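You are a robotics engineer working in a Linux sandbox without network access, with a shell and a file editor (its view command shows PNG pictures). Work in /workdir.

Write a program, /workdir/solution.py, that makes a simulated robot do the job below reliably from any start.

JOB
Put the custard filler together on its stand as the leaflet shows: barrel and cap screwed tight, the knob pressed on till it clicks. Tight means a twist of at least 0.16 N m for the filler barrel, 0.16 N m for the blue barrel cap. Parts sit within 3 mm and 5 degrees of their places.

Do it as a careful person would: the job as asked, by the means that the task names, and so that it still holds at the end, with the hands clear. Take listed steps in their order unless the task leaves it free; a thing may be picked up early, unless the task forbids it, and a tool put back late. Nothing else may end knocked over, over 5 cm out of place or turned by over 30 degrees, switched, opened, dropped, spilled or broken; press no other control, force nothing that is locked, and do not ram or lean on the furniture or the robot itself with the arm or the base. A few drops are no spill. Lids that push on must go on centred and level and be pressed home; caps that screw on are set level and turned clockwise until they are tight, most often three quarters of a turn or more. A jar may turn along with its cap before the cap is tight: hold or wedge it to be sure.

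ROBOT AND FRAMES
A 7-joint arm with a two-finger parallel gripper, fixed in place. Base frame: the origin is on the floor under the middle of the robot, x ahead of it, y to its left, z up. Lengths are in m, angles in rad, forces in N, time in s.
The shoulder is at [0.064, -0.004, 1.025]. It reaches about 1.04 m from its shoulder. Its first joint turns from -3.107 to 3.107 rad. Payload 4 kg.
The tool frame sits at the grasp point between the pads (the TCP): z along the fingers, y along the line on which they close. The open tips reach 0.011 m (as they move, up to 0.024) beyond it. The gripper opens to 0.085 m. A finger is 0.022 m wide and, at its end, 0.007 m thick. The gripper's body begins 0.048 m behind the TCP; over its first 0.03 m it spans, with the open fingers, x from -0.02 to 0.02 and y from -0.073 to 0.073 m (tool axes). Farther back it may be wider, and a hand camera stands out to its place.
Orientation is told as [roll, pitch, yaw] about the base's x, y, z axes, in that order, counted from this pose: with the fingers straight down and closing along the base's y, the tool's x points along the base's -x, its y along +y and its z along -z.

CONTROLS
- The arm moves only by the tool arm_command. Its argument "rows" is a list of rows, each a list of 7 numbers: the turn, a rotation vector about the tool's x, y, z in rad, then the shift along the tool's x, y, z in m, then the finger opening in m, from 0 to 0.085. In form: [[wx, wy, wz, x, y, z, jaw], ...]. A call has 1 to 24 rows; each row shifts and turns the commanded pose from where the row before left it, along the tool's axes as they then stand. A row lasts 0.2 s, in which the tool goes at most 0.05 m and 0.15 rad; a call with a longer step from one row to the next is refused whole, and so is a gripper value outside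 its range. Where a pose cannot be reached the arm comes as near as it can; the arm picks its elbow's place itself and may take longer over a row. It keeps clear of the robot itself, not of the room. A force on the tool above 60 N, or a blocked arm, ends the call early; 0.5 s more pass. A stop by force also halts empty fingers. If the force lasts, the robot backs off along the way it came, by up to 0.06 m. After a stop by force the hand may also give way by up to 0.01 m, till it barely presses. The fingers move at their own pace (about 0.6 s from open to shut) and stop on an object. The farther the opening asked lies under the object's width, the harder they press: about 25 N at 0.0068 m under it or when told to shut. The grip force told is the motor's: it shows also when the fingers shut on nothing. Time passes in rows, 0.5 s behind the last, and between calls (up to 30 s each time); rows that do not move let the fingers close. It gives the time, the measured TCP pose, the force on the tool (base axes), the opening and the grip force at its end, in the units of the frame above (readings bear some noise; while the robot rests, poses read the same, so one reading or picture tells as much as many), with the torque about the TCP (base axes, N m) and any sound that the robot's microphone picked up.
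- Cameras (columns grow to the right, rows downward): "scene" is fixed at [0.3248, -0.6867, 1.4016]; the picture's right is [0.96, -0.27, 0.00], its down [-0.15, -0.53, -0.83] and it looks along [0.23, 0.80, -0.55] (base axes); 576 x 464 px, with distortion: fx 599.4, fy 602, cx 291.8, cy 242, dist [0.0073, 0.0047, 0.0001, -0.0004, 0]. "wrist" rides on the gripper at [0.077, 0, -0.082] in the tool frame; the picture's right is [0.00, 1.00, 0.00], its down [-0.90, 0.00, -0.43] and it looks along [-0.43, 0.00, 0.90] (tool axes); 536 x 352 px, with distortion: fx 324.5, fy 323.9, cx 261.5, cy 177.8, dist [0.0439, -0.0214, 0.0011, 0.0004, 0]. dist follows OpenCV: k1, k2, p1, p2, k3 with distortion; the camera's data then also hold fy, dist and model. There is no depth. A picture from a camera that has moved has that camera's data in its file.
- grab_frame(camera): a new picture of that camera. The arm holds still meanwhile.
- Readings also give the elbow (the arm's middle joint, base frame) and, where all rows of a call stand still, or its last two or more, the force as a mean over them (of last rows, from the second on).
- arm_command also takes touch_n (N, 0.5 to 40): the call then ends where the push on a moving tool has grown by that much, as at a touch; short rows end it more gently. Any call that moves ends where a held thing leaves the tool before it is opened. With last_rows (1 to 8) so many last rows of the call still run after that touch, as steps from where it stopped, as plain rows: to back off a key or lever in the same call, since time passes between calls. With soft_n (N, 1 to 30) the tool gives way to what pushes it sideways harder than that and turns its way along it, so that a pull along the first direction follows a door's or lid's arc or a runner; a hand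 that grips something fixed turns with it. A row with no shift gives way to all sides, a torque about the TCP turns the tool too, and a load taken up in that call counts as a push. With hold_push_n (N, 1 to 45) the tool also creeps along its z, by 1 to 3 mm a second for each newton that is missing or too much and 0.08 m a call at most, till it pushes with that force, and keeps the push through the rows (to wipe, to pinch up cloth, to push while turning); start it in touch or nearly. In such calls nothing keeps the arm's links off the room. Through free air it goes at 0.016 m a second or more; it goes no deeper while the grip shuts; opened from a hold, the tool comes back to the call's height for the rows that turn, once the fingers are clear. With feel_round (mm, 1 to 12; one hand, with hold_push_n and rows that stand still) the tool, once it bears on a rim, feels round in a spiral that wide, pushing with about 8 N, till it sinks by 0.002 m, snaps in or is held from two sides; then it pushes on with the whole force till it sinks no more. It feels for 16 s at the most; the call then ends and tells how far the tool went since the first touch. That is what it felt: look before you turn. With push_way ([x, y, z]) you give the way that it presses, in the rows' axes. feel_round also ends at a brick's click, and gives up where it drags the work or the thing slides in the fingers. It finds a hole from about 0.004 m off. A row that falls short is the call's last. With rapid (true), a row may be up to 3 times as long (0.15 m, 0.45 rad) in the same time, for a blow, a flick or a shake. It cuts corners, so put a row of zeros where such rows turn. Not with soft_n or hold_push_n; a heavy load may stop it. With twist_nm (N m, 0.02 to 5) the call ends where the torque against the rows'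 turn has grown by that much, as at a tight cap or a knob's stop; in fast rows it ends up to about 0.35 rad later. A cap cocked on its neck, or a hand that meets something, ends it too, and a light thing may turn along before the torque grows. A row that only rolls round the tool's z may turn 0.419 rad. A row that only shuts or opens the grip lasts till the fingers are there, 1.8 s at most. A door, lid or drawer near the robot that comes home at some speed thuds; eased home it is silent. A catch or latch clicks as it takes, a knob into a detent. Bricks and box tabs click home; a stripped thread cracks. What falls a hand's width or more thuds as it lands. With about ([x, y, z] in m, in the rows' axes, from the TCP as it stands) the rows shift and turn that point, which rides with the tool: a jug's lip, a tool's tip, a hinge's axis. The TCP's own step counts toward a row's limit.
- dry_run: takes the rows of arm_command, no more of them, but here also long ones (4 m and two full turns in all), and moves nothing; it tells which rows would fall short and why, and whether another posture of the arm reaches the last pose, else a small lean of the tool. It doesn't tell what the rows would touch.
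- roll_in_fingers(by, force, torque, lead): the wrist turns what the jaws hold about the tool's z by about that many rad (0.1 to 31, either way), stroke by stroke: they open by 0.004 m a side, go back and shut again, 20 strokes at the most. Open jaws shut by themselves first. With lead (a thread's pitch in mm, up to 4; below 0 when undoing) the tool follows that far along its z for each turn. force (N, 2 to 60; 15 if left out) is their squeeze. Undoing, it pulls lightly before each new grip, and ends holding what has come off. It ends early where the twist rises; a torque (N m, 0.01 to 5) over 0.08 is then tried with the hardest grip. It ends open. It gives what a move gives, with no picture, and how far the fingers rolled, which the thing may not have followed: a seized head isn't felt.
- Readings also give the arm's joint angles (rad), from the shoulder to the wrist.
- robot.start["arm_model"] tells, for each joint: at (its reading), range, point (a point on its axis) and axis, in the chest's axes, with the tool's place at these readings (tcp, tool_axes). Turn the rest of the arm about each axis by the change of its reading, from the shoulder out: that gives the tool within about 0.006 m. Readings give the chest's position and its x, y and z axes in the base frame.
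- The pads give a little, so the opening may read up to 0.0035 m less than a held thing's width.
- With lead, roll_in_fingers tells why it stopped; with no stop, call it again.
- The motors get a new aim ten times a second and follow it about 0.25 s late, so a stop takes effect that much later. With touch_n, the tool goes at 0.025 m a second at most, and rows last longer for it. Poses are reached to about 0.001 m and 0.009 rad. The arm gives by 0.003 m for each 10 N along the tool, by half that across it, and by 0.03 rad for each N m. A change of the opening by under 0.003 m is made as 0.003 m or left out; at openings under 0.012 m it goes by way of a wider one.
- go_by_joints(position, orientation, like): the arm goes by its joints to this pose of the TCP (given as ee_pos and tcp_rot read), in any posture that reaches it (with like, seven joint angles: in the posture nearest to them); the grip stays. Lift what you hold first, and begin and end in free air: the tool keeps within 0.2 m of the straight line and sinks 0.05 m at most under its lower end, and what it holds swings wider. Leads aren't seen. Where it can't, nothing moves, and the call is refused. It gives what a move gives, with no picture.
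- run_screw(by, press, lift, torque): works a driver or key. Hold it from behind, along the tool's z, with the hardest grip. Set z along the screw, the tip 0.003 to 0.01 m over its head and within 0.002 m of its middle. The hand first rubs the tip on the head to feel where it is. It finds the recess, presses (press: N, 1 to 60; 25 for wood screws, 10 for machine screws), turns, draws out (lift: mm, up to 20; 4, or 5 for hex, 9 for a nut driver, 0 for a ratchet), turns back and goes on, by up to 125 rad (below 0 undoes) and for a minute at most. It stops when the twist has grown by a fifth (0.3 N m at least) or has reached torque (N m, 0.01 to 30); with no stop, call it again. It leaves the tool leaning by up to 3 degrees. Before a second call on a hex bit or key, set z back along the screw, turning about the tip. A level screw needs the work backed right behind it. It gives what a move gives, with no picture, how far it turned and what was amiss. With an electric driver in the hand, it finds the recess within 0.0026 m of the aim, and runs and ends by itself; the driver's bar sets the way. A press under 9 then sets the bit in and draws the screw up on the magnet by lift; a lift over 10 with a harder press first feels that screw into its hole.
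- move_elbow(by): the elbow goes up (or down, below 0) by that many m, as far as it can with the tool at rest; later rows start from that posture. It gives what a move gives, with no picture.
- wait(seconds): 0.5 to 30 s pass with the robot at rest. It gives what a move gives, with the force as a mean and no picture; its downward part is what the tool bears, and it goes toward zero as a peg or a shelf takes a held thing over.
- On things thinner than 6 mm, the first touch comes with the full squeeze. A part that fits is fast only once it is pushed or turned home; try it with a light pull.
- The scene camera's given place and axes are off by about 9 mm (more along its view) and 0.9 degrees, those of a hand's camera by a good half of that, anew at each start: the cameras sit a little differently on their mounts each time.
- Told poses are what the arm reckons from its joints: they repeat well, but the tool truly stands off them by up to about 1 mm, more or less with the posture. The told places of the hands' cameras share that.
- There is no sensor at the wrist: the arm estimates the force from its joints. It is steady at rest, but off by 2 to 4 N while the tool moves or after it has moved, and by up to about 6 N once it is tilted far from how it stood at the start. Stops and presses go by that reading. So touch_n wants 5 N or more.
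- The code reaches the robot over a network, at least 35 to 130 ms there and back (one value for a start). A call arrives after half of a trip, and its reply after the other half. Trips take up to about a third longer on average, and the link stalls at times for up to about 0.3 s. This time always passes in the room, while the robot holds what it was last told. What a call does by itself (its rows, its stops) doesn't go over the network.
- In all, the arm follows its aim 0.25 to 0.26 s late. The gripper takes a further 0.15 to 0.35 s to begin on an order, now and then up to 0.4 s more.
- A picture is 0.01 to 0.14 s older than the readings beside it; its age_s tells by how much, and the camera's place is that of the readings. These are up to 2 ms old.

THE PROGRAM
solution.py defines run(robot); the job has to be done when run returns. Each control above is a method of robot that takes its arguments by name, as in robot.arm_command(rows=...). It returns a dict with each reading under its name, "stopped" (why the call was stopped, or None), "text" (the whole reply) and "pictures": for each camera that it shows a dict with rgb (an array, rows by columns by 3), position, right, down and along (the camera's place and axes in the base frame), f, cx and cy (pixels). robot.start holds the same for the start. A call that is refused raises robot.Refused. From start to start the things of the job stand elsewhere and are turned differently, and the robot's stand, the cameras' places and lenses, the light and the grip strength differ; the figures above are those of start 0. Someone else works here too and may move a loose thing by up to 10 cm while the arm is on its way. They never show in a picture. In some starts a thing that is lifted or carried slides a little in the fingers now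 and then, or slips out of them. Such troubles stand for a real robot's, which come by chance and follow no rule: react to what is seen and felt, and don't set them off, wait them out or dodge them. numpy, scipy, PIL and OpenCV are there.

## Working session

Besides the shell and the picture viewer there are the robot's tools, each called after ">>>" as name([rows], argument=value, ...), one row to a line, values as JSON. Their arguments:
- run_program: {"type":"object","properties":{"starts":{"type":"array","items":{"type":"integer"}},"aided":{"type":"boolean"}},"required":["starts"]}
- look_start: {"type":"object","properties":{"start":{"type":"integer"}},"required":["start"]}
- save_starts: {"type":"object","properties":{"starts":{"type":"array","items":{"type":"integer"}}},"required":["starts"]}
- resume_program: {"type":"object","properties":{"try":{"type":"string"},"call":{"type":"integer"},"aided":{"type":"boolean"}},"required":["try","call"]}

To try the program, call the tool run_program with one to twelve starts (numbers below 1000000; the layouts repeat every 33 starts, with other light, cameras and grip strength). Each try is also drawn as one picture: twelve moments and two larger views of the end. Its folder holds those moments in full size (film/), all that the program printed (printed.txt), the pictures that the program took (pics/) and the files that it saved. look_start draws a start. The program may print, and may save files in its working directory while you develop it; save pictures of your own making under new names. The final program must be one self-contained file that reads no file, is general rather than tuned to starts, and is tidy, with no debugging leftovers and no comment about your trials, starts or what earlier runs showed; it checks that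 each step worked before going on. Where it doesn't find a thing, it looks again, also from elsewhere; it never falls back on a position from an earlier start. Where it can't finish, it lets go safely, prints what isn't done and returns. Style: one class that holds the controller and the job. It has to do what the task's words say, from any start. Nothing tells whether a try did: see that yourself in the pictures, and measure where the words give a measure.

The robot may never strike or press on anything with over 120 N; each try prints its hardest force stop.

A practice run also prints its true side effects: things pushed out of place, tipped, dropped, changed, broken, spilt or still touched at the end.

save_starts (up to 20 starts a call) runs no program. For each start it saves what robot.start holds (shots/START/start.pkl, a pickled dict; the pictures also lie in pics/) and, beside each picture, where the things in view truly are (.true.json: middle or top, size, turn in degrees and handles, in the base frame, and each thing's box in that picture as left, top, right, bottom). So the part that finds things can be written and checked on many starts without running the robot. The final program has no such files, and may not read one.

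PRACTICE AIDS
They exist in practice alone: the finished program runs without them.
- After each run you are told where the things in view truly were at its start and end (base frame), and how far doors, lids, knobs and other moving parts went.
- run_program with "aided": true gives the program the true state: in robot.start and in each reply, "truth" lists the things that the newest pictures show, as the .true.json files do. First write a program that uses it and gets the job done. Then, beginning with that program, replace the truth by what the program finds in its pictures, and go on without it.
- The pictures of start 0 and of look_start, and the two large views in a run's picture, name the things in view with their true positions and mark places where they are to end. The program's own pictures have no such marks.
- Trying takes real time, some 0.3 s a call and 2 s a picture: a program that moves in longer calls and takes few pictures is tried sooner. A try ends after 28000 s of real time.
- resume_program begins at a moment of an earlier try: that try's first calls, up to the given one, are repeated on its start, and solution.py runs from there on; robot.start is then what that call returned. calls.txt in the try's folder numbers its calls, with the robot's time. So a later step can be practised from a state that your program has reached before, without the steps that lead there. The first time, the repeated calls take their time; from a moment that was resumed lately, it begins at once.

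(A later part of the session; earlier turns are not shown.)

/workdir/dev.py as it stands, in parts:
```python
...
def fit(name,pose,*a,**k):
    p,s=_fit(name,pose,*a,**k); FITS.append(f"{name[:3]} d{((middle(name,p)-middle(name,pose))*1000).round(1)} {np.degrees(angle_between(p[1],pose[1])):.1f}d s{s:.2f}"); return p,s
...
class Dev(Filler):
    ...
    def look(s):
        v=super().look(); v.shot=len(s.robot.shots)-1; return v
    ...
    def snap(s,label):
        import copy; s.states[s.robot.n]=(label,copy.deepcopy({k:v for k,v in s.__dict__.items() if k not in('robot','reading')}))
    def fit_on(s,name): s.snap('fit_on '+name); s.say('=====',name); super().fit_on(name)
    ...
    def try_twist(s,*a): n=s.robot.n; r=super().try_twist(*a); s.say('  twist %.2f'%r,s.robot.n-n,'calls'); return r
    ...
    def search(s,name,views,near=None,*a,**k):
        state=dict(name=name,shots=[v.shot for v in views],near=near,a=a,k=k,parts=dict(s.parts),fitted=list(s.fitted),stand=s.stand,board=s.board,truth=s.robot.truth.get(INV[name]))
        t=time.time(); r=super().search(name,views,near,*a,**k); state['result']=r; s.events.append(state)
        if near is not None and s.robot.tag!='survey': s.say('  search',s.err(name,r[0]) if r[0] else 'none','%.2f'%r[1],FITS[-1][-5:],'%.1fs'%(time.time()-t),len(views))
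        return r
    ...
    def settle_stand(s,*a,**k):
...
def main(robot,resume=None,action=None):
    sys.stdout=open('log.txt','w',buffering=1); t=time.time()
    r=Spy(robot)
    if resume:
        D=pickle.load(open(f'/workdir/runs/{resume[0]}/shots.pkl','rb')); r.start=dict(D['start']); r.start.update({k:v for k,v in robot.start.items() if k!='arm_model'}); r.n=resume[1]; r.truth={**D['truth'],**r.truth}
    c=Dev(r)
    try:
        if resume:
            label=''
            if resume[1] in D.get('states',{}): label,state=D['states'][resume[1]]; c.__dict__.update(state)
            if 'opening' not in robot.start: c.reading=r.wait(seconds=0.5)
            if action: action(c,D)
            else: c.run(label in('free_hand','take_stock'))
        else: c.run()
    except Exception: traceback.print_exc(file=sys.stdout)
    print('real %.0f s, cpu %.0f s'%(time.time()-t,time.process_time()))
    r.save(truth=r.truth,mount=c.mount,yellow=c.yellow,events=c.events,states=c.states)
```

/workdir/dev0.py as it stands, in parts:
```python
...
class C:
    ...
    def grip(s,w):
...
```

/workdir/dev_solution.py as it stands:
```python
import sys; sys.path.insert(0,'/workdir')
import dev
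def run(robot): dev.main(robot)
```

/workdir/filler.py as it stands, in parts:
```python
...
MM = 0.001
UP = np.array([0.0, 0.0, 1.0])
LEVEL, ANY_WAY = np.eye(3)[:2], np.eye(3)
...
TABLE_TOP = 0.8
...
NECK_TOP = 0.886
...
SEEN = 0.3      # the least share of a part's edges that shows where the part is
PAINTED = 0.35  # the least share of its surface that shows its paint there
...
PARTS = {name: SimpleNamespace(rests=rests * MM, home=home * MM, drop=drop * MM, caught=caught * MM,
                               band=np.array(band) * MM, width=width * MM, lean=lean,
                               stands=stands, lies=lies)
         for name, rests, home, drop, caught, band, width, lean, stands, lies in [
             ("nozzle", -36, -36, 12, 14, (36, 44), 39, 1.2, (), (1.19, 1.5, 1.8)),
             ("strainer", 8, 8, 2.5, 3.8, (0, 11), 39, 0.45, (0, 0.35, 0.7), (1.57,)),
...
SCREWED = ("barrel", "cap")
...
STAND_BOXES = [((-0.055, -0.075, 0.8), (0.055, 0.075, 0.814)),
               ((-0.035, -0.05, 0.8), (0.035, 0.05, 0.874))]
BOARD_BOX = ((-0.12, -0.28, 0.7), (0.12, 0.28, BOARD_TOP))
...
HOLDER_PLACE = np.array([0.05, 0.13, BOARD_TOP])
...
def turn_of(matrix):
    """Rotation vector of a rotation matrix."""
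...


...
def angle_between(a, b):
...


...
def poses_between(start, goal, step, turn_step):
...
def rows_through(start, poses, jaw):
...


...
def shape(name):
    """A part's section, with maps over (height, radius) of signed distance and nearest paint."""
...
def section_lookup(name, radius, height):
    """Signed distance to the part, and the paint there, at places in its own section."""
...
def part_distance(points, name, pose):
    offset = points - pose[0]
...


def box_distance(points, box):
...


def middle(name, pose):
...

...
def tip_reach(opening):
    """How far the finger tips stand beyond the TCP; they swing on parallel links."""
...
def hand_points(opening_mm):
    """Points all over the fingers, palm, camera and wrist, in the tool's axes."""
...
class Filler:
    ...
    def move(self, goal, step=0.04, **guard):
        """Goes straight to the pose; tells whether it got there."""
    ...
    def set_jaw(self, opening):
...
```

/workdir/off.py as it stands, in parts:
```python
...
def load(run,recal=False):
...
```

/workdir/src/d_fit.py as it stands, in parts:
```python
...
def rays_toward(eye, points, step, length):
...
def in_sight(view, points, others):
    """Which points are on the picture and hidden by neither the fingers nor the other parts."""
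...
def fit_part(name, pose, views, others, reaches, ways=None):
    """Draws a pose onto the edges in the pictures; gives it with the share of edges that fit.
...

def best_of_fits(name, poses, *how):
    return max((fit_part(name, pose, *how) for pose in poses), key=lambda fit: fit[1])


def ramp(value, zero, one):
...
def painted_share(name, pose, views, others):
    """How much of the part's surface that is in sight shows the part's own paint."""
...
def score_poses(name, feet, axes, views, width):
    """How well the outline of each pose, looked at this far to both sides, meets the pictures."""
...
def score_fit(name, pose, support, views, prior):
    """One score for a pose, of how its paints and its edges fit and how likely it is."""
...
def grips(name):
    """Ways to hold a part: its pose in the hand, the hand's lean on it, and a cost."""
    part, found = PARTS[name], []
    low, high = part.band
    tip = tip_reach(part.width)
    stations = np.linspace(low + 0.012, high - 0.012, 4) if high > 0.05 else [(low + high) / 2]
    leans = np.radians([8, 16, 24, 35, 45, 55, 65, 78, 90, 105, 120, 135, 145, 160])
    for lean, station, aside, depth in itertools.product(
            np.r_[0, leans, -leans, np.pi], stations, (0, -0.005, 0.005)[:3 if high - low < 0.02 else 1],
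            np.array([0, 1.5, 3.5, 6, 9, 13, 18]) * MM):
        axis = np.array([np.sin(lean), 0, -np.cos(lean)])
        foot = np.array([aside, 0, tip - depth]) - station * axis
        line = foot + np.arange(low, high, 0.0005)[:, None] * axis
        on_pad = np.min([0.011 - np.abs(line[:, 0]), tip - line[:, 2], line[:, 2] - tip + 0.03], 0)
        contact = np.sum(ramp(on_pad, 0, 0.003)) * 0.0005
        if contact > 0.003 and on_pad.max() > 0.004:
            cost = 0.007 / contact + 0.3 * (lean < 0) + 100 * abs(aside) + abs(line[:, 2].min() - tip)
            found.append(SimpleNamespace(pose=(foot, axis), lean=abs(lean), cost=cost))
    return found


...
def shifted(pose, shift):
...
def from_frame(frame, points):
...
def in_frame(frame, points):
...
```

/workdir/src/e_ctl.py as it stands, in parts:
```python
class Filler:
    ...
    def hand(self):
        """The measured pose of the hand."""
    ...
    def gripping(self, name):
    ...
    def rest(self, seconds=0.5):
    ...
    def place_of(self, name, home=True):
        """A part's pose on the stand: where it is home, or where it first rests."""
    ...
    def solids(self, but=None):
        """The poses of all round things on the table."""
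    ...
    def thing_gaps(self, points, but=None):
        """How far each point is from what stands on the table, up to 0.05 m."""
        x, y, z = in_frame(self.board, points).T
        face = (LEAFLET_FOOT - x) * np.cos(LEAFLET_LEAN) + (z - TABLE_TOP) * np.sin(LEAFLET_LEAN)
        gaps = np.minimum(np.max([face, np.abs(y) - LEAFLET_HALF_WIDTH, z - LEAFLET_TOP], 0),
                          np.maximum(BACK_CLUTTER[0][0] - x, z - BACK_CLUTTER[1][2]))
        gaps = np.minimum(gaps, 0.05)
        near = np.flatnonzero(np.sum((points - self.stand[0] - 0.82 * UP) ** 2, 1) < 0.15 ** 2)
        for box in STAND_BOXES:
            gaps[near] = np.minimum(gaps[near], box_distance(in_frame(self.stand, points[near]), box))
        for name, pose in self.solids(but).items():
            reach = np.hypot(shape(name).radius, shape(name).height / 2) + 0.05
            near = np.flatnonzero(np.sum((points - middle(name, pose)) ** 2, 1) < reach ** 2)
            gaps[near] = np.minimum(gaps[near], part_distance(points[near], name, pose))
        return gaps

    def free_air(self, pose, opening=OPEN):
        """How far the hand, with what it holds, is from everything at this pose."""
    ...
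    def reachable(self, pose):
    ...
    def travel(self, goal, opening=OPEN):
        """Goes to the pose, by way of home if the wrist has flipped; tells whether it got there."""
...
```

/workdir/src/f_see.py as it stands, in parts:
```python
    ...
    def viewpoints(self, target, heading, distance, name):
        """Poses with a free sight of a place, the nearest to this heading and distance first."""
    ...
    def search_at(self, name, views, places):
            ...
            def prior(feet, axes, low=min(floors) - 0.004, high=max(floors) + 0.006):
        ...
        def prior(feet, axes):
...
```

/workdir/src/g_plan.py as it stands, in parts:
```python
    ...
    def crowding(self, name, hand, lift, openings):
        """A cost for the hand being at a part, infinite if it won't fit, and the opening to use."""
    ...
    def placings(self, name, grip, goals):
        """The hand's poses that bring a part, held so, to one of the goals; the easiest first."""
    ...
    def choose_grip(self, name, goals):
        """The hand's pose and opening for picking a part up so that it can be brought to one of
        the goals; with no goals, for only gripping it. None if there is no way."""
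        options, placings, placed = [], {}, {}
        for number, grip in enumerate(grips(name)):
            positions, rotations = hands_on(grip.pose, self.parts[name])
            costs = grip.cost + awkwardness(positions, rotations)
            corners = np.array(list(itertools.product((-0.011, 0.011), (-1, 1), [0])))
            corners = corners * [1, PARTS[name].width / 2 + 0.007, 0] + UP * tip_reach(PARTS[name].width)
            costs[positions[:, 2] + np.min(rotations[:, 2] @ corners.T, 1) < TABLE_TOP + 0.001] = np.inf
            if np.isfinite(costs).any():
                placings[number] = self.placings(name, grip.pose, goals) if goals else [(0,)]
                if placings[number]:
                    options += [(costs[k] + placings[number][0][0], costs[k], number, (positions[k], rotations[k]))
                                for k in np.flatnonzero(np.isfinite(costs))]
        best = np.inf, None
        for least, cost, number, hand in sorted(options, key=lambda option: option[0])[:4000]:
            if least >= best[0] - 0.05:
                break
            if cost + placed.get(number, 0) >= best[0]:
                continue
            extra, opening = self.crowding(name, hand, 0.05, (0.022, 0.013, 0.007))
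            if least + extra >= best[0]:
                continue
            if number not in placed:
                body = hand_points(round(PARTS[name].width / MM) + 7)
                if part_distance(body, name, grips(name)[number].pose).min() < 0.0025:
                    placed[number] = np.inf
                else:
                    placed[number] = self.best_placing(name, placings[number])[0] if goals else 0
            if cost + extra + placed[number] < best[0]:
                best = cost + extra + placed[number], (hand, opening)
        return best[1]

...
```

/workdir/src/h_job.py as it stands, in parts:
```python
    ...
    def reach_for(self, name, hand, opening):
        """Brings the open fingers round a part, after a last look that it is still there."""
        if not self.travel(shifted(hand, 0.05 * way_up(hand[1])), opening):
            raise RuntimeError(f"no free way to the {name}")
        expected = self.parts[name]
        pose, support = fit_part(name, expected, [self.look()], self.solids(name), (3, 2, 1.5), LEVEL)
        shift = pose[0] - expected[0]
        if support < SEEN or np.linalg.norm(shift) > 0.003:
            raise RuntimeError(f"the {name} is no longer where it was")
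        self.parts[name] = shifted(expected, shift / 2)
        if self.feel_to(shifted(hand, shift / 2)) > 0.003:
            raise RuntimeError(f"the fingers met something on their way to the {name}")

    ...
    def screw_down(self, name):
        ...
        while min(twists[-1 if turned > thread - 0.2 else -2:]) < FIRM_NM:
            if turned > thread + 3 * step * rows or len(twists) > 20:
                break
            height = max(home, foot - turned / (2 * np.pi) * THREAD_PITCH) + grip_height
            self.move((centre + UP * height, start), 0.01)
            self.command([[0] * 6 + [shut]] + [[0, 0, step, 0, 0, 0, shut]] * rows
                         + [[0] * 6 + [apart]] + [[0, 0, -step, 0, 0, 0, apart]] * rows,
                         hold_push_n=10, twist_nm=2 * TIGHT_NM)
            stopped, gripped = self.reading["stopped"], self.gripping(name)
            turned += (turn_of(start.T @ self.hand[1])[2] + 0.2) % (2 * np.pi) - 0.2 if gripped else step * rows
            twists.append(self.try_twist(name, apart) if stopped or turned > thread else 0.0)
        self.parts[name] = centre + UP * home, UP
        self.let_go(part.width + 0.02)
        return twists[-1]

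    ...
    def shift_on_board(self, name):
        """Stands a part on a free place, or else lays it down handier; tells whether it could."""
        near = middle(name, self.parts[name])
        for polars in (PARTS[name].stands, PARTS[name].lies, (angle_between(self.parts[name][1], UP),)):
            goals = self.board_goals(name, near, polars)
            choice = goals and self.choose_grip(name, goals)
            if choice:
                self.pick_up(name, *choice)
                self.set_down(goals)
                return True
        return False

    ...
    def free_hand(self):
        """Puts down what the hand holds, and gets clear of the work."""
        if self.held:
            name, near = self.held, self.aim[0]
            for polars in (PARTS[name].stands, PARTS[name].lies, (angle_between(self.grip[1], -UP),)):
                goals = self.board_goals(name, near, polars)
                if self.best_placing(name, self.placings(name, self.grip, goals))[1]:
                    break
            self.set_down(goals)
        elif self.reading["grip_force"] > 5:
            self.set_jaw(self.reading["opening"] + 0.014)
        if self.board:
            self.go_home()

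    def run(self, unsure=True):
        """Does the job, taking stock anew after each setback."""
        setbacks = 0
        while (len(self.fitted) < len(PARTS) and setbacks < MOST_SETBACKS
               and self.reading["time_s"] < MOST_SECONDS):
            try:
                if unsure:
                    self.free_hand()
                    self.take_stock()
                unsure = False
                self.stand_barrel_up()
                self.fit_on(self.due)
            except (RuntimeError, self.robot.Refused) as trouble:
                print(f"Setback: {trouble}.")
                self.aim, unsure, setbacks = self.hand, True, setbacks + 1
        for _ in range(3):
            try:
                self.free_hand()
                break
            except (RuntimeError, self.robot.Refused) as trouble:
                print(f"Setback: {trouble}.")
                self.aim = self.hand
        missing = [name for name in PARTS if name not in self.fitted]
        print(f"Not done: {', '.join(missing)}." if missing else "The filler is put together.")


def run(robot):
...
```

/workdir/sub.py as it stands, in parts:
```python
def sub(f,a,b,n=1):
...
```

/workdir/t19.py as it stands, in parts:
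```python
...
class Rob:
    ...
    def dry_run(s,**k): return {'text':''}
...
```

View /workdir/runs/021_start63/film.png

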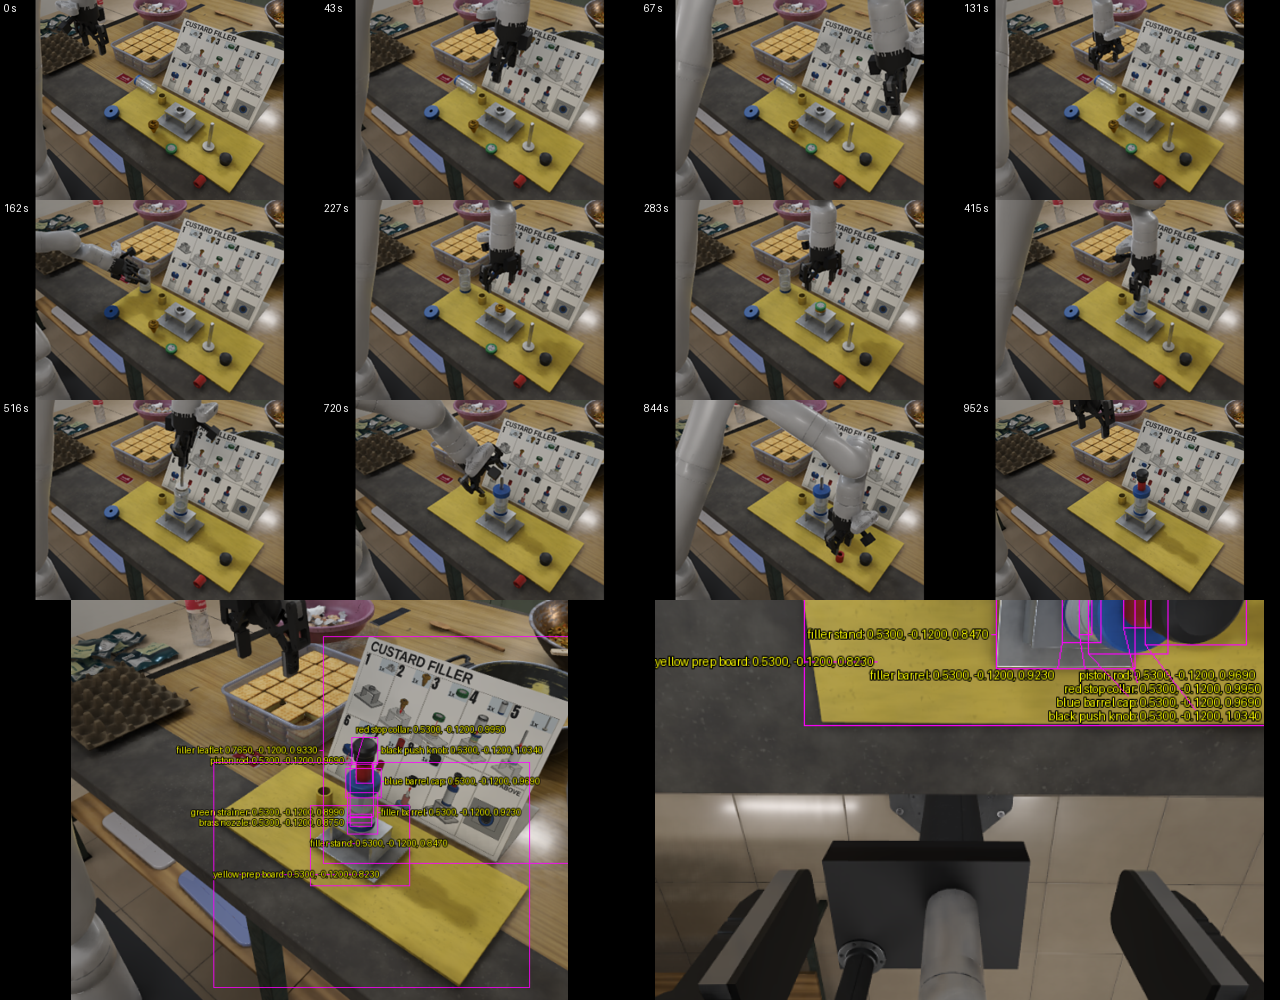

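```bash
cd /workdir && cp dev_solution.py solution.py; awk 'length>100{c++} length>105{d++} length>110{e++} END{print c,d,e}' filler.py; awk 'length>100{print FILENAME":"FNR": "length}' src/*.py | tr '\n' ' '; python -m pyflakes filler.py 2>&1 | head; python - <<'EOF'
import ast,re
s=open('/workdir/filler.py').read(); t=ast.parse(s)
names=[n.name for n in ast.walk(t) if isinstance(n,ast.FunctionDef)]+[x.id for n in t.body if isinstance(n,ast.Assign) for y in n.targets for x in ast.walk(y) if isinstance(x,ast.Name)]
print([n for n in names if len(re.findall(r'\b'+n+r'\b',s))<2])
EOF
cat sub.py
```

```text
47 20 8
src/d_fit.py:112: 105 src/d_fit.py:121: 105 src/d_fit.py:123: 107 src/d_fit.py:144: 102 src/d_fit.py:221: 104 src/d_fit.py:225: 101 src/d_fit.py:238: 101 src/d_fit.py:313: 105 src/d_fit.py:321: 102 src/e_ctl.py:24: 102 src/e_ctl.py:58: 104 src/e_ctl.py:113: 102 src/e_ctl.py:117: 105 src/e_ctl.py:126: 103 src/e_ctl.py:144: 102 src/e_ctl.py:166: 106 src/e_ctl.py:178: 109 src/e_ctl.py:199: 108 src/f_see.py:19: 108 src/f_see.py:41: 113 src/f_see.py:51: 108 src/f_see.py:58: 101 src/f_see.py:71: 116 src/f_see.py:87: 110 src/f_see.py:100: 101 src/f_see.py:123: 107 src/f_see.py:174: 104 src/f_see.py:183: 106 src/f_see.py:185: 104 src/f_see.py:193: 111 src/f_see.py:195: 111 src/f_see.py:241: 102 src/f_see.py:290: 112 src/f_see.py:298: 110 src/g_plan.py:47: 108 src/g_plan.py:60: 105 src/g_plan.py:61: 104 src/g_plan.py:65: 115 src/g_plan.py:98: 113 src/g_plan.py:105: 101 src/h_job.py:8: 102 src/h_job.py:110: 106 src/h_job.py:160: 112 src/h_job.py:223: 101 src/h_job.py:224: 101 src/h_job.py:236: 104 src/h_job.py:283: 102 
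python3.13: No module named pyflakes
['__init__']
def sub(f,a,b,n=1):
    f='/workdir/src/'+f; s=open(f).read(); assert s.count(a)>=1,(f,a); open(f,'w').write(s.replace(a,b,n))
```

```bash
cd /workdir && cp filler.py /tmp/filler_before.py && cp -r src /tmp/src_021 && awk 'length>100{print FILENAME":"FNR":"$0}' src/*.py; python -c "import black" ; python -c "import yapf"; python -c "import autopep8"
```

```text
src/d_fit.py:112:        np.maximum(grey * ramp(light, -0.35, -0.7) * (0.35 + 0.65 * ramp(-light - 3 * warm, 1.05, 1.45)),
src/d_fit.py:121:    paints = section_lookup(name, np.linalg.norm(np.cross(points - pose[0], pose[1]), axis=1), height)[1]
src/d_fit.py:123:        seen = part_distance(rays_toward(view.position, points, 0.001, 0.07), name, pose).min(1) > 0.2 * MM
src/d_fit.py:144:            distance, paint = section_lookup(name, np.hypot(rays[..., 0], rays[..., 1]), rays[..., 2])
src/d_fit.py:221:    return 0.55 * (score_poses(name, feet, axes, views, 0.0013) + prior(feet, axes))[0] + 0.45 * support
src/d_fit.py:225:    """Draws (pose, pictures, prior) candidates onto the edges; gives the best pose and its score."""
src/d_fit.py:238:        np.zeros(count), rng.uniform(0.1, 0.55, count), rng.normal(PARTS[name].lies[0], 0.04, count),
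src/d_fit.py:313:            np.r_[0, leans, -leans, np.pi], stations, (0, -0.005, 0.005)[:3 if high - low < 0.02 else 1],
src/d_fit.py:321:            cost = 0.007 / contact + 0.3 * (lean < 0) + 100 * abs(aside) + abs(line[:, 2].min() - tip)
src/e_ctl.py:24:        self.held = None            # the part in the hand, its pose there, and that when it was taken
src/e_ctl.py:58:            if self.reading["stopped"] or np.linalg.norm(shift) > 0.006 or np.linalg.norm(twist) > 0.04:
src/e_ctl.py:113:        return self.stand[0] + UP * (NECK_TOP + (PARTS[name].home if home else PARTS[name].rests)), UP
src/e_ctl.py:117:        return max([NECK_TOP] + [self.place_of(name)[0][2] + shape(name).height for name in self.fitted])
src/e_ctl.py:126:        poses = {"holder": (from_frame(self.board, HOLDER_PLACE), UP), "neck": self.neck, **self.parts}
src/e_ctl.py:144:            gaps[near] = np.minimum(gaps[near], box_distance(in_frame(self.stand, points[near]), box))
src/e_ctl.py:166:            lifted = [(lift, shifted(pose, UP * lift)) for lift in (0, 0.02, 0.05, 0.09, 0.14, 0.2, 0.27)]
src/e_ctl.py:178:            poses = [pose for a, b in zip(corners, corners[1:]) for pose in poses_between(a, b, 0.025, 0.15)]
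src/e_ctl.py:199:                if "fall short" in self.robot.dry_run(rows=rows_through(self.aim, poses, self.jaw))["text"]:
src/f_see.py:19:                               opening=opening, told_axes=axes, told_position=np.array(picture["position"]))
src/f_see.py:41:            if self.thing_gaps(ray, name).min() > 0.008 and self.free_air(pose) > 0.025 and self.reachable(pose):
src/f_see.py:51:            if any(map(self.travel, itertools.islice(self.viewpoints(target, heading, distance, name), 6))):
src/f_see.py:58:        """Where the part's paint shows, each place with the heights at which it could rest there."""
src/f_see.py:71:        chance = (allowed & ~on_stand) / (1 + (np.maximum(box_distance(local + UP * 0.8, BOARD_BOX), 0) / 0.1) ** 2)
src/f_see.py:87:                best = max(best, self.search_at(name, views, places[first:first + 4]), key=lambda fit: fit[1])
src/f_see.py:100:                        merit -= 0.3 * (np.linalg.norm(centres - middle(other, pose), axis=1) < 0.02)
src/f_see.py:123:            candidates.append((fit_part(name, upright, useful, others, (4, 3), ANY_WAY)[0], useful, prior))
src/f_see.py:174:        while self.settle_stand(close, 0.005) < SEEN and self.fitted and self.fitted[-1] not in SCREWED:
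src/f_see.py:183:        tops = [(self.fitted[-1], self.place_of(self.fitted[-1])) if self.fitted else ("neck", self.neck)]
src/f_see.py:185:            tops += [(self.due, self.place_of(self.due, home)) for home in {False, self.due in SCREWED}]
src/f_see.py:193:            starts = [shifted(expected, [x, y, 0]) for x, y in itertools.product({-doubt, 0, doubt}, repeat=2)]
src/f_see.py:195:            if support > max(best, SEEN) and (self.held or painted_share(name, pose, views, others) > PAINTED):
src/f_see.py:241:                    pose, score = max((pose, score), self.search(name, views), key=lambda fit: fit[1])
src/f_see.py:290:        feet = turns.apply(self.grip[0] - pinch) + pinch + size * self.rng.normal(0, [0.006, 0, 0.01], (800, 3))
src/f_see.py:298:            if np.linalg.norm(shift) < 0.002 and score_fit(name, kept, support, [view], prior) > score - 0.15:
src/g_plan.py:47:            extra, opening = self.crowding(name, shifted(hand, UP * slack), max(lift, 0.05), (0.016, 0.008))
src/g_plan.py:60:            corners = corners * [1, PARTS[name].width / 2 + 0.007, 0] + UP * tip_reach(PARTS[name].width)
src/g_plan.py:61:            costs[positions[:, 2] + np.min(rotations[:, 2] @ corners.T, 1) < TABLE_TOP + 0.001] = np.inf
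src/g_plan.py:65:                    options += [(costs[k] + placings[number][0][0], costs[k], number, (positions[k], rotations[k]))
src/g_plan.py:98:        room = self.thing_gaps(np.vstack([spots + step for step in ring] + [spots]), name).reshape(13, -1).min(0)
src/g_plan.py:105:                apart = np.linalg.norm((spots - middle(earlier, self.parts[earlier]))[:, :2], axis=1)
src/h_job.py:8:        pose, support = fit_part(name, expected, [self.look()], self.solids(name), (3, 2, 1.5), LEVEL)
src/h_job.py:110:            self.clicked = self.clicked or any(word in self.reading["text"] for word in ("snap", "click"))
src/h_job.py:160:            turned += (turn_of(start.T @ self.hand[1])[2] + 0.2) % (2 * np.pi) - 0.2 if gripped else step * rows
src/h_job.py:223:                loose = [other for other in self.parts if other != name and other not in self.fitted]
src/h_job.py:224:                loose.sort(key=lambda other: part_distance(place[None], other, self.parts[other])[0])
src/h_job.py:236:        for polars in (PARTS[name].stands, PARTS[name].lies, (angle_between(self.parts[name][1], UP),)):
src/h_job.py:283:            for polars in (PARTS[name].stands, PARTS[name].lies, (angle_between(self.grip[1], -UP),)):Traceback (most recent call last):
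  File "<string>", line 1, in <module>
    import black
ModuleNotFoundError: No module named 'black'
Traceback (most recent call last):
  File "<string>", line 1, in <module>
    import yapf
ModuleNotFoundError: No module named 'yapf'
Traceback (most recent call last):
  File "<string>", line 1, in <module>
    import autopep8
ModuleNotFoundError: No module named 'autopep8'
```

```bash
cd /workdir && cat > /tmp/wrap.py <<'EOF'
import sys; sys.path.insert(0,'/workdir')
from sub import sub
def br(f,a,b,indent):
    """break the line between a and b"""
    sub(f,a+' '+b,a+'\n'+' '*indent+b)
f='d_fit.py'
br(f,'np.maximum(grey * ramp(light, -0.35, -0.7)','* (0.35 + 0.65',19)
sub(f,'''    paints = section_lookup(name, np.linalg.norm(np.cross(points - pose[0], pose[1]), axis=1), height)[1]''',
'''    radius = np.linalg.norm(np.cross(points - pose[0], pose[1]), axis=1)
    paints = section_lookup(name, radius, height)[1]''')
sub(f,'''        seen = part_distance(rays_toward(view.position, points, 0.001, 0.07), name, pose).min(1) > 0.2 * MM
        seen &= in_sight(view, points, others)''',
'''        rays = rays_toward(view.position, points, 0.001, 0.07)
        seen = (part_distance(rays, name, pose).min(1) > 0.2 * MM) & in_sight(view, points, others)''')
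sub(f,'''            distance, paint = section_lookup(name, np.hypot(rays[..., 0], rays[..., 1]), rays[..., 2])''',
'''            radius = np.hypot(rays[..., 0], rays[..., 1])
            distance, paint = section_lookup(name, radius, rays[..., 2])''')
sub(f,'''    return 0.55 * (score_poses(name, feet, axes, views, 0.0013) + prior(feet, axes))[0] + 0.45 * support''',
'''    score = score_poses(name, feet, axes, views, 0.0013) + prior(feet, axes)
    return 0.55 * score[0] + 0.45 * support''')
sub(f,'gives the best pose and its score."""','gives the best with its score."""')
sub(f,'''        np.zeros(count), rng.uniform(0.1, 0.55, count), rng.normal(PARTS[name].lies[0], 0.04, count),
        rng.normal(1.57, 0.25, count), rng.normal(np.pi, 0.2, count)]))''',
'''        np.zeros(count), rng.uniform(0.1, 0.55, count),
        rng.normal(PARTS[name].lies[0], 0.04, count), rng.normal(1.57, 0.25, count),
        rng.normal(np.pi, 0.2, count)]))''')
sub(f,'''    for lean, station, aside, depth in itertools.product(
            np.r_[0, leans, -leans, np.pi], stations, (0, -0.005, 0.005)[:3 if high - low < 0.02 else 1],
            np.array([0, 1.5, 3.5, 6, 9, 13, 18]) * MM):''',
'''    asides = (0, -0.005, 0.005) if high - low < 0.02 else (0,)
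    depths = np.array([0, 1.5, 3.5, 6, 9, 13, 18]) * MM
    for lean, station, aside, depth in itertools.product(
            np.r_[0, leans, -leans, np.pi], stations, asides, depths):''')
sub(f,'''            cost = 0.007 / contact + 0.3 * (lean < 0) + 100 * abs(aside) + abs(line[:, 2].min() - tip)''',
'''            cost = (0.007 / contact + 0.3 * (lean < 0) + 100 * abs(aside)
                    + abs(line[:, 2].min() - tip))''')
f='e_ctl.py'
sub(f,'''        self.held = None            # the part in the hand, its pose there, and that when it was taken
        self.grip = self.first_grip = None''',
'''        self.held = None            # the part in the hand
        self.grip = None            # its pose there
        self.first_grip = None      # its pose there when it was taken''')
sub(f,'''            if self.reading["stopped"] or np.linalg.norm(shift) > 0.006 or np.linalg.norm(twist) > 0.04:''',
'''            if (self.reading["stopped"] or np.linalg.norm(shift) > 0.006
                    or np.linalg.norm(twist) > 0.04):''')
sub(f,'''        return self.stand[0] + UP * (NECK_TOP + (PARTS[name].home if home else PARTS[name].rests)), UP''',
'''        height = PARTS[name].home if home else PARTS[name].rests
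        return self.stand[0] + UP * (NECK_TOP + height), UP''')
sub(f,'''        return max([NECK_TOP] + [self.place_of(name)[0][2] + shape(name).height for name in self.fitted])''',
'''        tops = [self.place_of(name)[0][2] + shape(name).height for name in self.fitted]
        return max([NECK_TOP] + tops)''')
sub(f,'''        poses = {"holder": (from_frame(self.board, HOLDER_PLACE), UP), "neck": self.neck, **self.parts}''',
'''        holder = from_frame(self.board, HOLDER_PLACE), UP
        poses = {"holder": holder, "neck": self.neck, **self.parts}''')
sub(f,'''        for box in STAND_BOXES:
            gaps[near] = np.minimum(gaps[near], box_distance(in_frame(self.stand, points[near]), box))''',
'''        local = in_frame(self.stand, points[near])
        for box in STAND_BOXES:
            gaps[near] = np.minimum(gaps[near], box_distance(local, box))''')
br(f,'lifted = [(lift, shifted(pose, UP * lift))','for lift in',22)
br(f,'poses = [pose for a, b in zip(corners, corners[1:])','for pose in poses_between(a, b, 0.025',21)
sub(f,'''                if "fall short" in self.robot.dry_run(rows=rows_through(self.aim, poses, self.jaw))["text"]:''',
'''                verdict = self.robot.dry_run(rows=rows_through(self.aim, poses, self.jaw))
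                if "fall short" in verdict["text"]:''')
f='f_see.py'
br(f,'opening=opening, told_axes=axes,','told_position=',31)
sub(f,'''            if self.thing_gaps(ray, name).min() > 0.008 and self.free_air(pose) > 0.025 and self.reachable(pose):''',
'''            if (self.thing_gaps(ray, name).min() > 0.008 and self.free_air(pose) > 0.025
                    and self.reachable(pose)):''')
sub(f,'''            if any(map(self.travel, itertools.islice(self.viewpoints(target, heading, distance, name), 6))):''',
'''            poses = itertools.islice(self.viewpoints(target, heading, distance, name), 6)
            if any(self.travel(pose) for pose in poses):''')
sub(f,'each place with the heights at which it could rest there."""','each place with the heights on which it could rest."""')
sub(f,'''        chance = (allowed & ~on_stand) / (1 + (np.maximum(box_distance(local + UP * 0.8, BOARD_BOX), 0) / 0.1) ** 2)''',
'''        off_board = np.maximum(box_distance(local + UP * TABLE_TOP, BOARD_BOX), 0)
        chance = (allowed & ~on_stand) / (1 + (off_board / 0.1) ** 2)''')
sub(f,'''                best = max(best, self.search_at(name, views, places[first:first + 4]), key=lambda fit: fit[1])''',
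'''                best = best_of([best, self.search_at(name, views, places[first:first + 4])])''')
sub(f,'''                        merit -= 0.3 * (np.linalg.norm(centres - middle(other, pose), axis=1) < 0.02)''',
'''                        apart = np.linalg.norm(centres - middle(other, pose), axis=1)
                        merit -= 0.3 * (apart < 0.02)''')
sub(f,'''            candidates.append((fit_part(name, upright, useful, others, (4, 3), ANY_WAY)[0], useful, prior))''',
'''            upright = fit_part(name, upright, useful, others, (4, 3), ANY_WAY)[0]
            candidates.append((upright, useful, prior))''')
sub(f,'''        while self.settle_stand(close, 0.005) < SEEN and self.fitted and self.fitted[-1] not in SCREWED:''',
'''        while (self.settle_stand(close, 0.005) < SEEN and self.fitted
               and self.fitted[-1] not in SCREWED):''')
sub(f,'''        tops = [(self.fitted[-1], self.place_of(self.fitted[-1])) if self.fitted else ("neck", self.neck)]''',
'''        tops = [(name, self.place_of(name)) for name in self.fitted[-1:]] or [("neck", self.neck)]''')
br(f,'tops += [(self.due, self.place_of(self.due, home))','for home in',21)
br(f,'starts = [shifted(expected, [x, y, 0])','for x, y in',22)
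sub(f,'''            if support > max(best, SEEN) and (self.held or painted_share(name, pose, views, others) > PAINTED):''',
'''            if support > max(best, SEEN) and (
                    self.held or painted_share(name, pose, views, others) > PAINTED):''')
sub(f,'''max((pose, score), self.search(name, views), key=lambda fit: fit[1])''','''best_of([(pose, score), self.search(name, views)])''')
sub(f,'''        feet = turns.apply(self.grip[0] - pinch) + pinch + size * self.rng.normal(0, [0.006, 0, 0.01], (800, 3))''',
'''        slides = size * self.rng.normal(0, [0.006, 0, 0.01], (800, 3))
        feet = turns.apply(self.grip[0] - pinch) + pinch + slides''')
sub(f,'''            if np.linalg.norm(shift) < 0.002 and score_fit(name, kept, support, [view], prior) > score - 0.15:''',
'''            if (np.linalg.norm(shift) < 0.002
                    and score_fit(name, kept, support, [view], prior) > score - 0.15):''')
sub('d_fit.py','''def best_of_fits(name, poses, *how):
    return max((fit_part(name, pose, *how) for pose in poses), key=lambda fit: fit[1])''',
'''def best_of(fits):
    """The (pose, score) with the highest score."""
    return max(fits, key=lambda fit: fit[1])


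def best_of_fits(name, poses, *how):
    return best_of(fit_part(name, pose, *how) for pose in poses)''')
f='g_plan.py'
br(f,'self.crowding(name, shifted(hand, UP * slack), max(lift, 0.05),','(0.016, 0.008))',43)
sub(f,'''        options, placings, placed = [], {}, {}
''','''        options, placings, placed = [], {}, {}
        width = PARTS[name].width
        tips = np.array(list(itertools.product(
            (-0.011, 0.011), (-width / 2 - 0.007, width / 2 + 0.007), [tip_reach(width)])))
''')
sub(f,'''            corners = np.array(list(itertools.product((-0.011, 0.011), (-1, 1), [0])))
            corners = corners * [1, PARTS[name].width / 2 + 0.007, 0] + UP * tip_reach(PARTS[name].width)
            costs[positions[:, 2] + np.min(rotations[:, 2] @ corners.T, 1) < TABLE_TOP + 0.001] = np.inf
''','''            lowest = positions[:, 2] + np.min(rotations[:, 2] @ tips.T, 1)
            costs[lowest < TABLE_TOP + 0.001] = np.inf
''')
br(f,'options += [(costs[k] + placings[number][0][0], costs[k], number,','(positions[k], rotations[k]))',33)
sub(f,'body = hand_points(round(PARTS[name].width / MM) + 7)','body = hand_points(round(width / MM) + 7)')
sub(f,'''        room = self.thing_gaps(np.vstack([spots + step for step in ring] + [spots]), name).reshape(13, -1).min(0)''',
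'''        probes = np.vstack([spots + step for step in ring] + [spots])
        room = self.thing_gaps(probes, name).reshape(13, -1).min(0)''')
sub(f,'''                apart = np.linalg.norm((spots - middle(earlier, self.parts[earlier]))[:, :2], axis=1)
                costs += 2 * ramp(apart, 0.15, 0.06)''',
'''                offsets = spots - middle(earlier, self.parts[earlier])
                costs += 2 * ramp(np.linalg.norm(offsets[:, :2], axis=1), 0.15, 0.06)''')
f='h_job.py'
sub(f,'''        expected = self.parts[name]
        pose, support = fit_part(name, expected, [self.look()], self.solids(name), (3, 2, 1.5), LEVEL)''',
'''        expected, views = self.parts[name], [self.look()]
        pose, support = fit_part(name, expected, views, self.solids(name), (3, 2, 1.5), LEVEL)''')
sub(f,'''            self.clicked = self.clicked or any(word in self.reading["text"] for word in ("snap", "click"))''',
'''            self.clicked |= any(word in self.reading["text"] for word in ("snap", "click"))''')
sub(f,'''            stopped, gripped = self.reading["stopped"], self.gripping(name)
            turned += (turn_of(start.T @ self.hand[1])[2] + 0.2) % (2 * np.pi) - 0.2 if gripped else step * rows
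            twists.append(self.try_twist(name, apart) if stopped or turned > thread else 0.0)''',
'''            so_far = (turn_of(start.T @ self.hand[1])[2] + 0.2) % (2 * np.pi) - 0.2
            turned += so_far if self.gripping(name) else step * rows
            may_be_tight = self.reading["stopped"] or turned > thread
            twists.append(self.try_twist(name, apart) if may_be_tight else 0.0)''')
sub(f,'''                loose = [other for other in self.parts if other != name and other not in self.fitted]
                loose.sort(key=lambda other: part_distance(place[None], other, self.parts[other])[0])
                for other in loose[:2]:''',
'''                gaps = {other: part_distance(place[None], other, pose)[0]
                        for other, pose in self.parts.items() if other not in self.fitted + [name]}
                for other in sorted(gaps, key=gaps.get)[:2]:''')
sub(f,'''        near = middle(name, self.parts[name])
        for polars in (PARTS[name].stands, PARTS[name].lies, (angle_between(self.parts[name][1], UP),)):''',
'''        near, as_it_is = middle(name, self.parts[name]), angle_between(self.parts[name][1], UP)
        for polars in (PARTS[name].stands, PARTS[name].lies, (as_it_is,)):''')
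sub(f,'''            name, near = self.held, self.aim[0]
            for polars in (PARTS[name].stands, PARTS[name].lies, (angle_between(self.grip[1], -UP),)):''',
'''            name, near, as_it_is = self.held, self.aim[0], angle_between(self.grip[1], -UP)
            for polars in (PARTS[name].stands, PARTS[name].lies, (as_it_is,)):''')
sub(f,'''    def run(self, unsure=True):
        """Does the job, taking stock anew after each setback."""
        setbacks = 0''','''    def run(self):
        """Does the job, taking stock at first and anew after each setback."""
        unsure, setbacks = True, 0''')
EOF
python /tmp/wrap.py && ./build.sh && awk 'length>100{print FILENAME":"FNR":"$0}' src/*.py; python -c "import filler"; sed -i "s/else: c.run(label in('free_hand','take_stock'))/else:\n                if label not in('free_hand','take_stock'): skip_first_stock(c)\n                c.run()/" dev.py; cat >> dev.py <<'EOF'

def skip_first_stock(c):
    c.free_hand=lambda:c.__dict__.pop('free_hand'); c.take_stock=lambda:c.__dict__.pop('take_stock')
EOF
sed -i "s/if k not in('robot','reading')/if k not in('robot','reading') and not callable(v)/" dev.py; python -c "import dev"; grep -n "put_on\|=====\|heard" runs/021_start53/log.txt; timeout 60 python -c "
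import pickle
D=pickle.load(open('runs/021_start53/shots.pkl','rb')); print({k:v[0] for k,v in D['states'].items()})"
```

```text
9:65 t127 ===== nozzle
18:106 t186 ===== strainer
27:149 t245 ===== barrel
43:225 t408 ===== piston
53:269 t480 ===== cap
67:357 t673 ===== collar
76:400 t738 ===== knob
84:   ! 429 heard: snap
{0: 'take_stock', 32: 'barrel up', 65: 'fit_on nozzle', 87: 'put_on', 106: 'fit_on strainer', 128: 'put_on', 149: 'fit_on barrel', 170: 'put_on', 190: 'screw', 225: 'fit_on piston', 247: 'put_on', 269: 'fit_on cap', 290: 'put_on', 312: 'screw', 357: 'fit_on collar', 379: 'put_on', 400: 'fit_on knob', 421: 'put_on', 440: 'free_hand'}
```

```bash
cd /workdir && for f in runs/016_*/calls.log runs/018_*/calls.log runs/021_*/calls.log; do grep -H "left the tool" $f | sed -E 's/runs\/(.*)\/calls.log:([0-9]+) (.{4}) (\{[^}]*\}).* p=(\[[^]]*\]).*stopped in (row [0-9]+).*/\1 \2 \4 \5 \6/' ; done; grep -h "Setback" runs/016_*/log.txt runs/018_*/log.txt runs/021_*/log.txt | sort | uniq -c | sort -rn
```

```text
016_start11 76 {'rows': 5} [0.4185, -0.1087, 0.9018] row 5
016_start11 311 {'rows': 5} [0.4189, 0.1336, 0.9703] row 5
016_start11 592 {'rows': 24} [0.4893, -0.104, 0.9438] row 9
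016_start11 715 {'rows': 24} [0.5011, -0.1953, 0.9233] row 5
016_start15 153 {'rows': 13} [0.7154, 0.2427, 0.8891] row 7
016_start26 70 {'rows': 5} [0.5887, 0.1804, 0.9118] row 5
016_start7 72 {'rows': 3} [0.714, 0.0234, 0.9744] row 3
016_start7 1260 {'rows': 5} [0.7482, 0.2226, 0.9424] row 5
016_start7 2003 {'rows': 5} [0.7461, 0.2191, 0.9435] row 5
018_start0 3320 {'rows': 9} [0.6316, 0.0863, 0.9412] row 7
018_start1 591 {'rows': 24} [0.5335, -0.2309, 0.875] row 9
018_start7 196 {'rows': 5} [0.712, 0.0909, 0.9112] row 5
021_start63 419 {'rows': 21} [0.4448, -0.2561, 0.9185] row 21
021_start64 133 {'rows': 5} [0.517, 0.0726, 0.8831] row 5
     17 Setback: the barrel is not to be seen.
     12 Setback: the barrel is not where it seemed to be.
      9 Setback: no way to grip the nozzle.
      6 Setback: no free way to the nozzle.
      4 Setback: the nozzle slipped out of the fingers.
      3 Setback: the collar slipped out of the fingers.
      3 Setback: the barrel slipped out of the fingers.
      2 Setback: the strainer slipped out of the fingers.
      2 Setback: the knob is no longer where it was.
      2 Setback: the fingers missed the strainer.
      2 Setback: the barrel is no longer where it was.
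      1 Setback: the strainer is not where it seemed to be.
      1 Setback: the strainer cannot be put there as it is held.
      1 Setback: the piston slipped out of the fingers.
      1 Setback: the knob slipped out of the fingers.
      1 Setback: the knob is not where it seemed to be.
      1 Setback: the collar is not where it seemed to be.
      1 Setback: the cap is stuck before it is screwed home.
      1 Setback: the barrel is not tight.
      1 Setback: the barrel cannot be put there as it is held.
```

```bash
cd /workdir && cat > faults.py <<'EOF'
import dev, numpy as np
from filler import *
class Faulty(dev.Dev):
    pressed=False; dropped=False
    def __init__(s,robot):
        super().__init__(robot); s.frng=np.random.default_rng(int(robot.start['pictures']['scene']['rgb'].sum()))
        s.victim=list(PARTS)[s.frng.integers(7)]; print('victim',s.victim)
    def press_knob(s):
        if not s.pressed: s.pressed=True; print('FAULT no press'); return
        super().press_knob()
    def lower_onto(s,name,hand):
        if name==s.victim and not s.dropped:
            s.dropped=True; a=s.frng.uniform(0,6.28); d=s.frng.uniform(0.004,0.011); print('FAULT drop',name,d)
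            s.move(shifted(s.aim,d*np.array([np.cos(a),np.sin(a),0]))); s.set_jaw(PARTS[name].width+0.014)
        return super().lower_onto(name,hand)
dev.Dev=Faulty
EOF
cat > solution.py <<'EOF'
import sys; sys.path.insert(0,'/workdir')
import dev, faults
def run(robot): dev.main(robot)
EOF
python -c "import solution"; timeout 60 python - <<'EOF'
import pickle,glob,numpy as np
for f in sorted(glob.glob('/workdir/shots/*/start.pkl'))[:2]:
    s=pickle.load(open(f,'rb')); print(f,s['pictures'].keys())
EOF
```

```text
/workdir/shots/0/start.pkl dict_keys(['scene', 'wrist'])
/workdir/shots/1/start.pkl dict_keys(['scene', 'wrist'])
```

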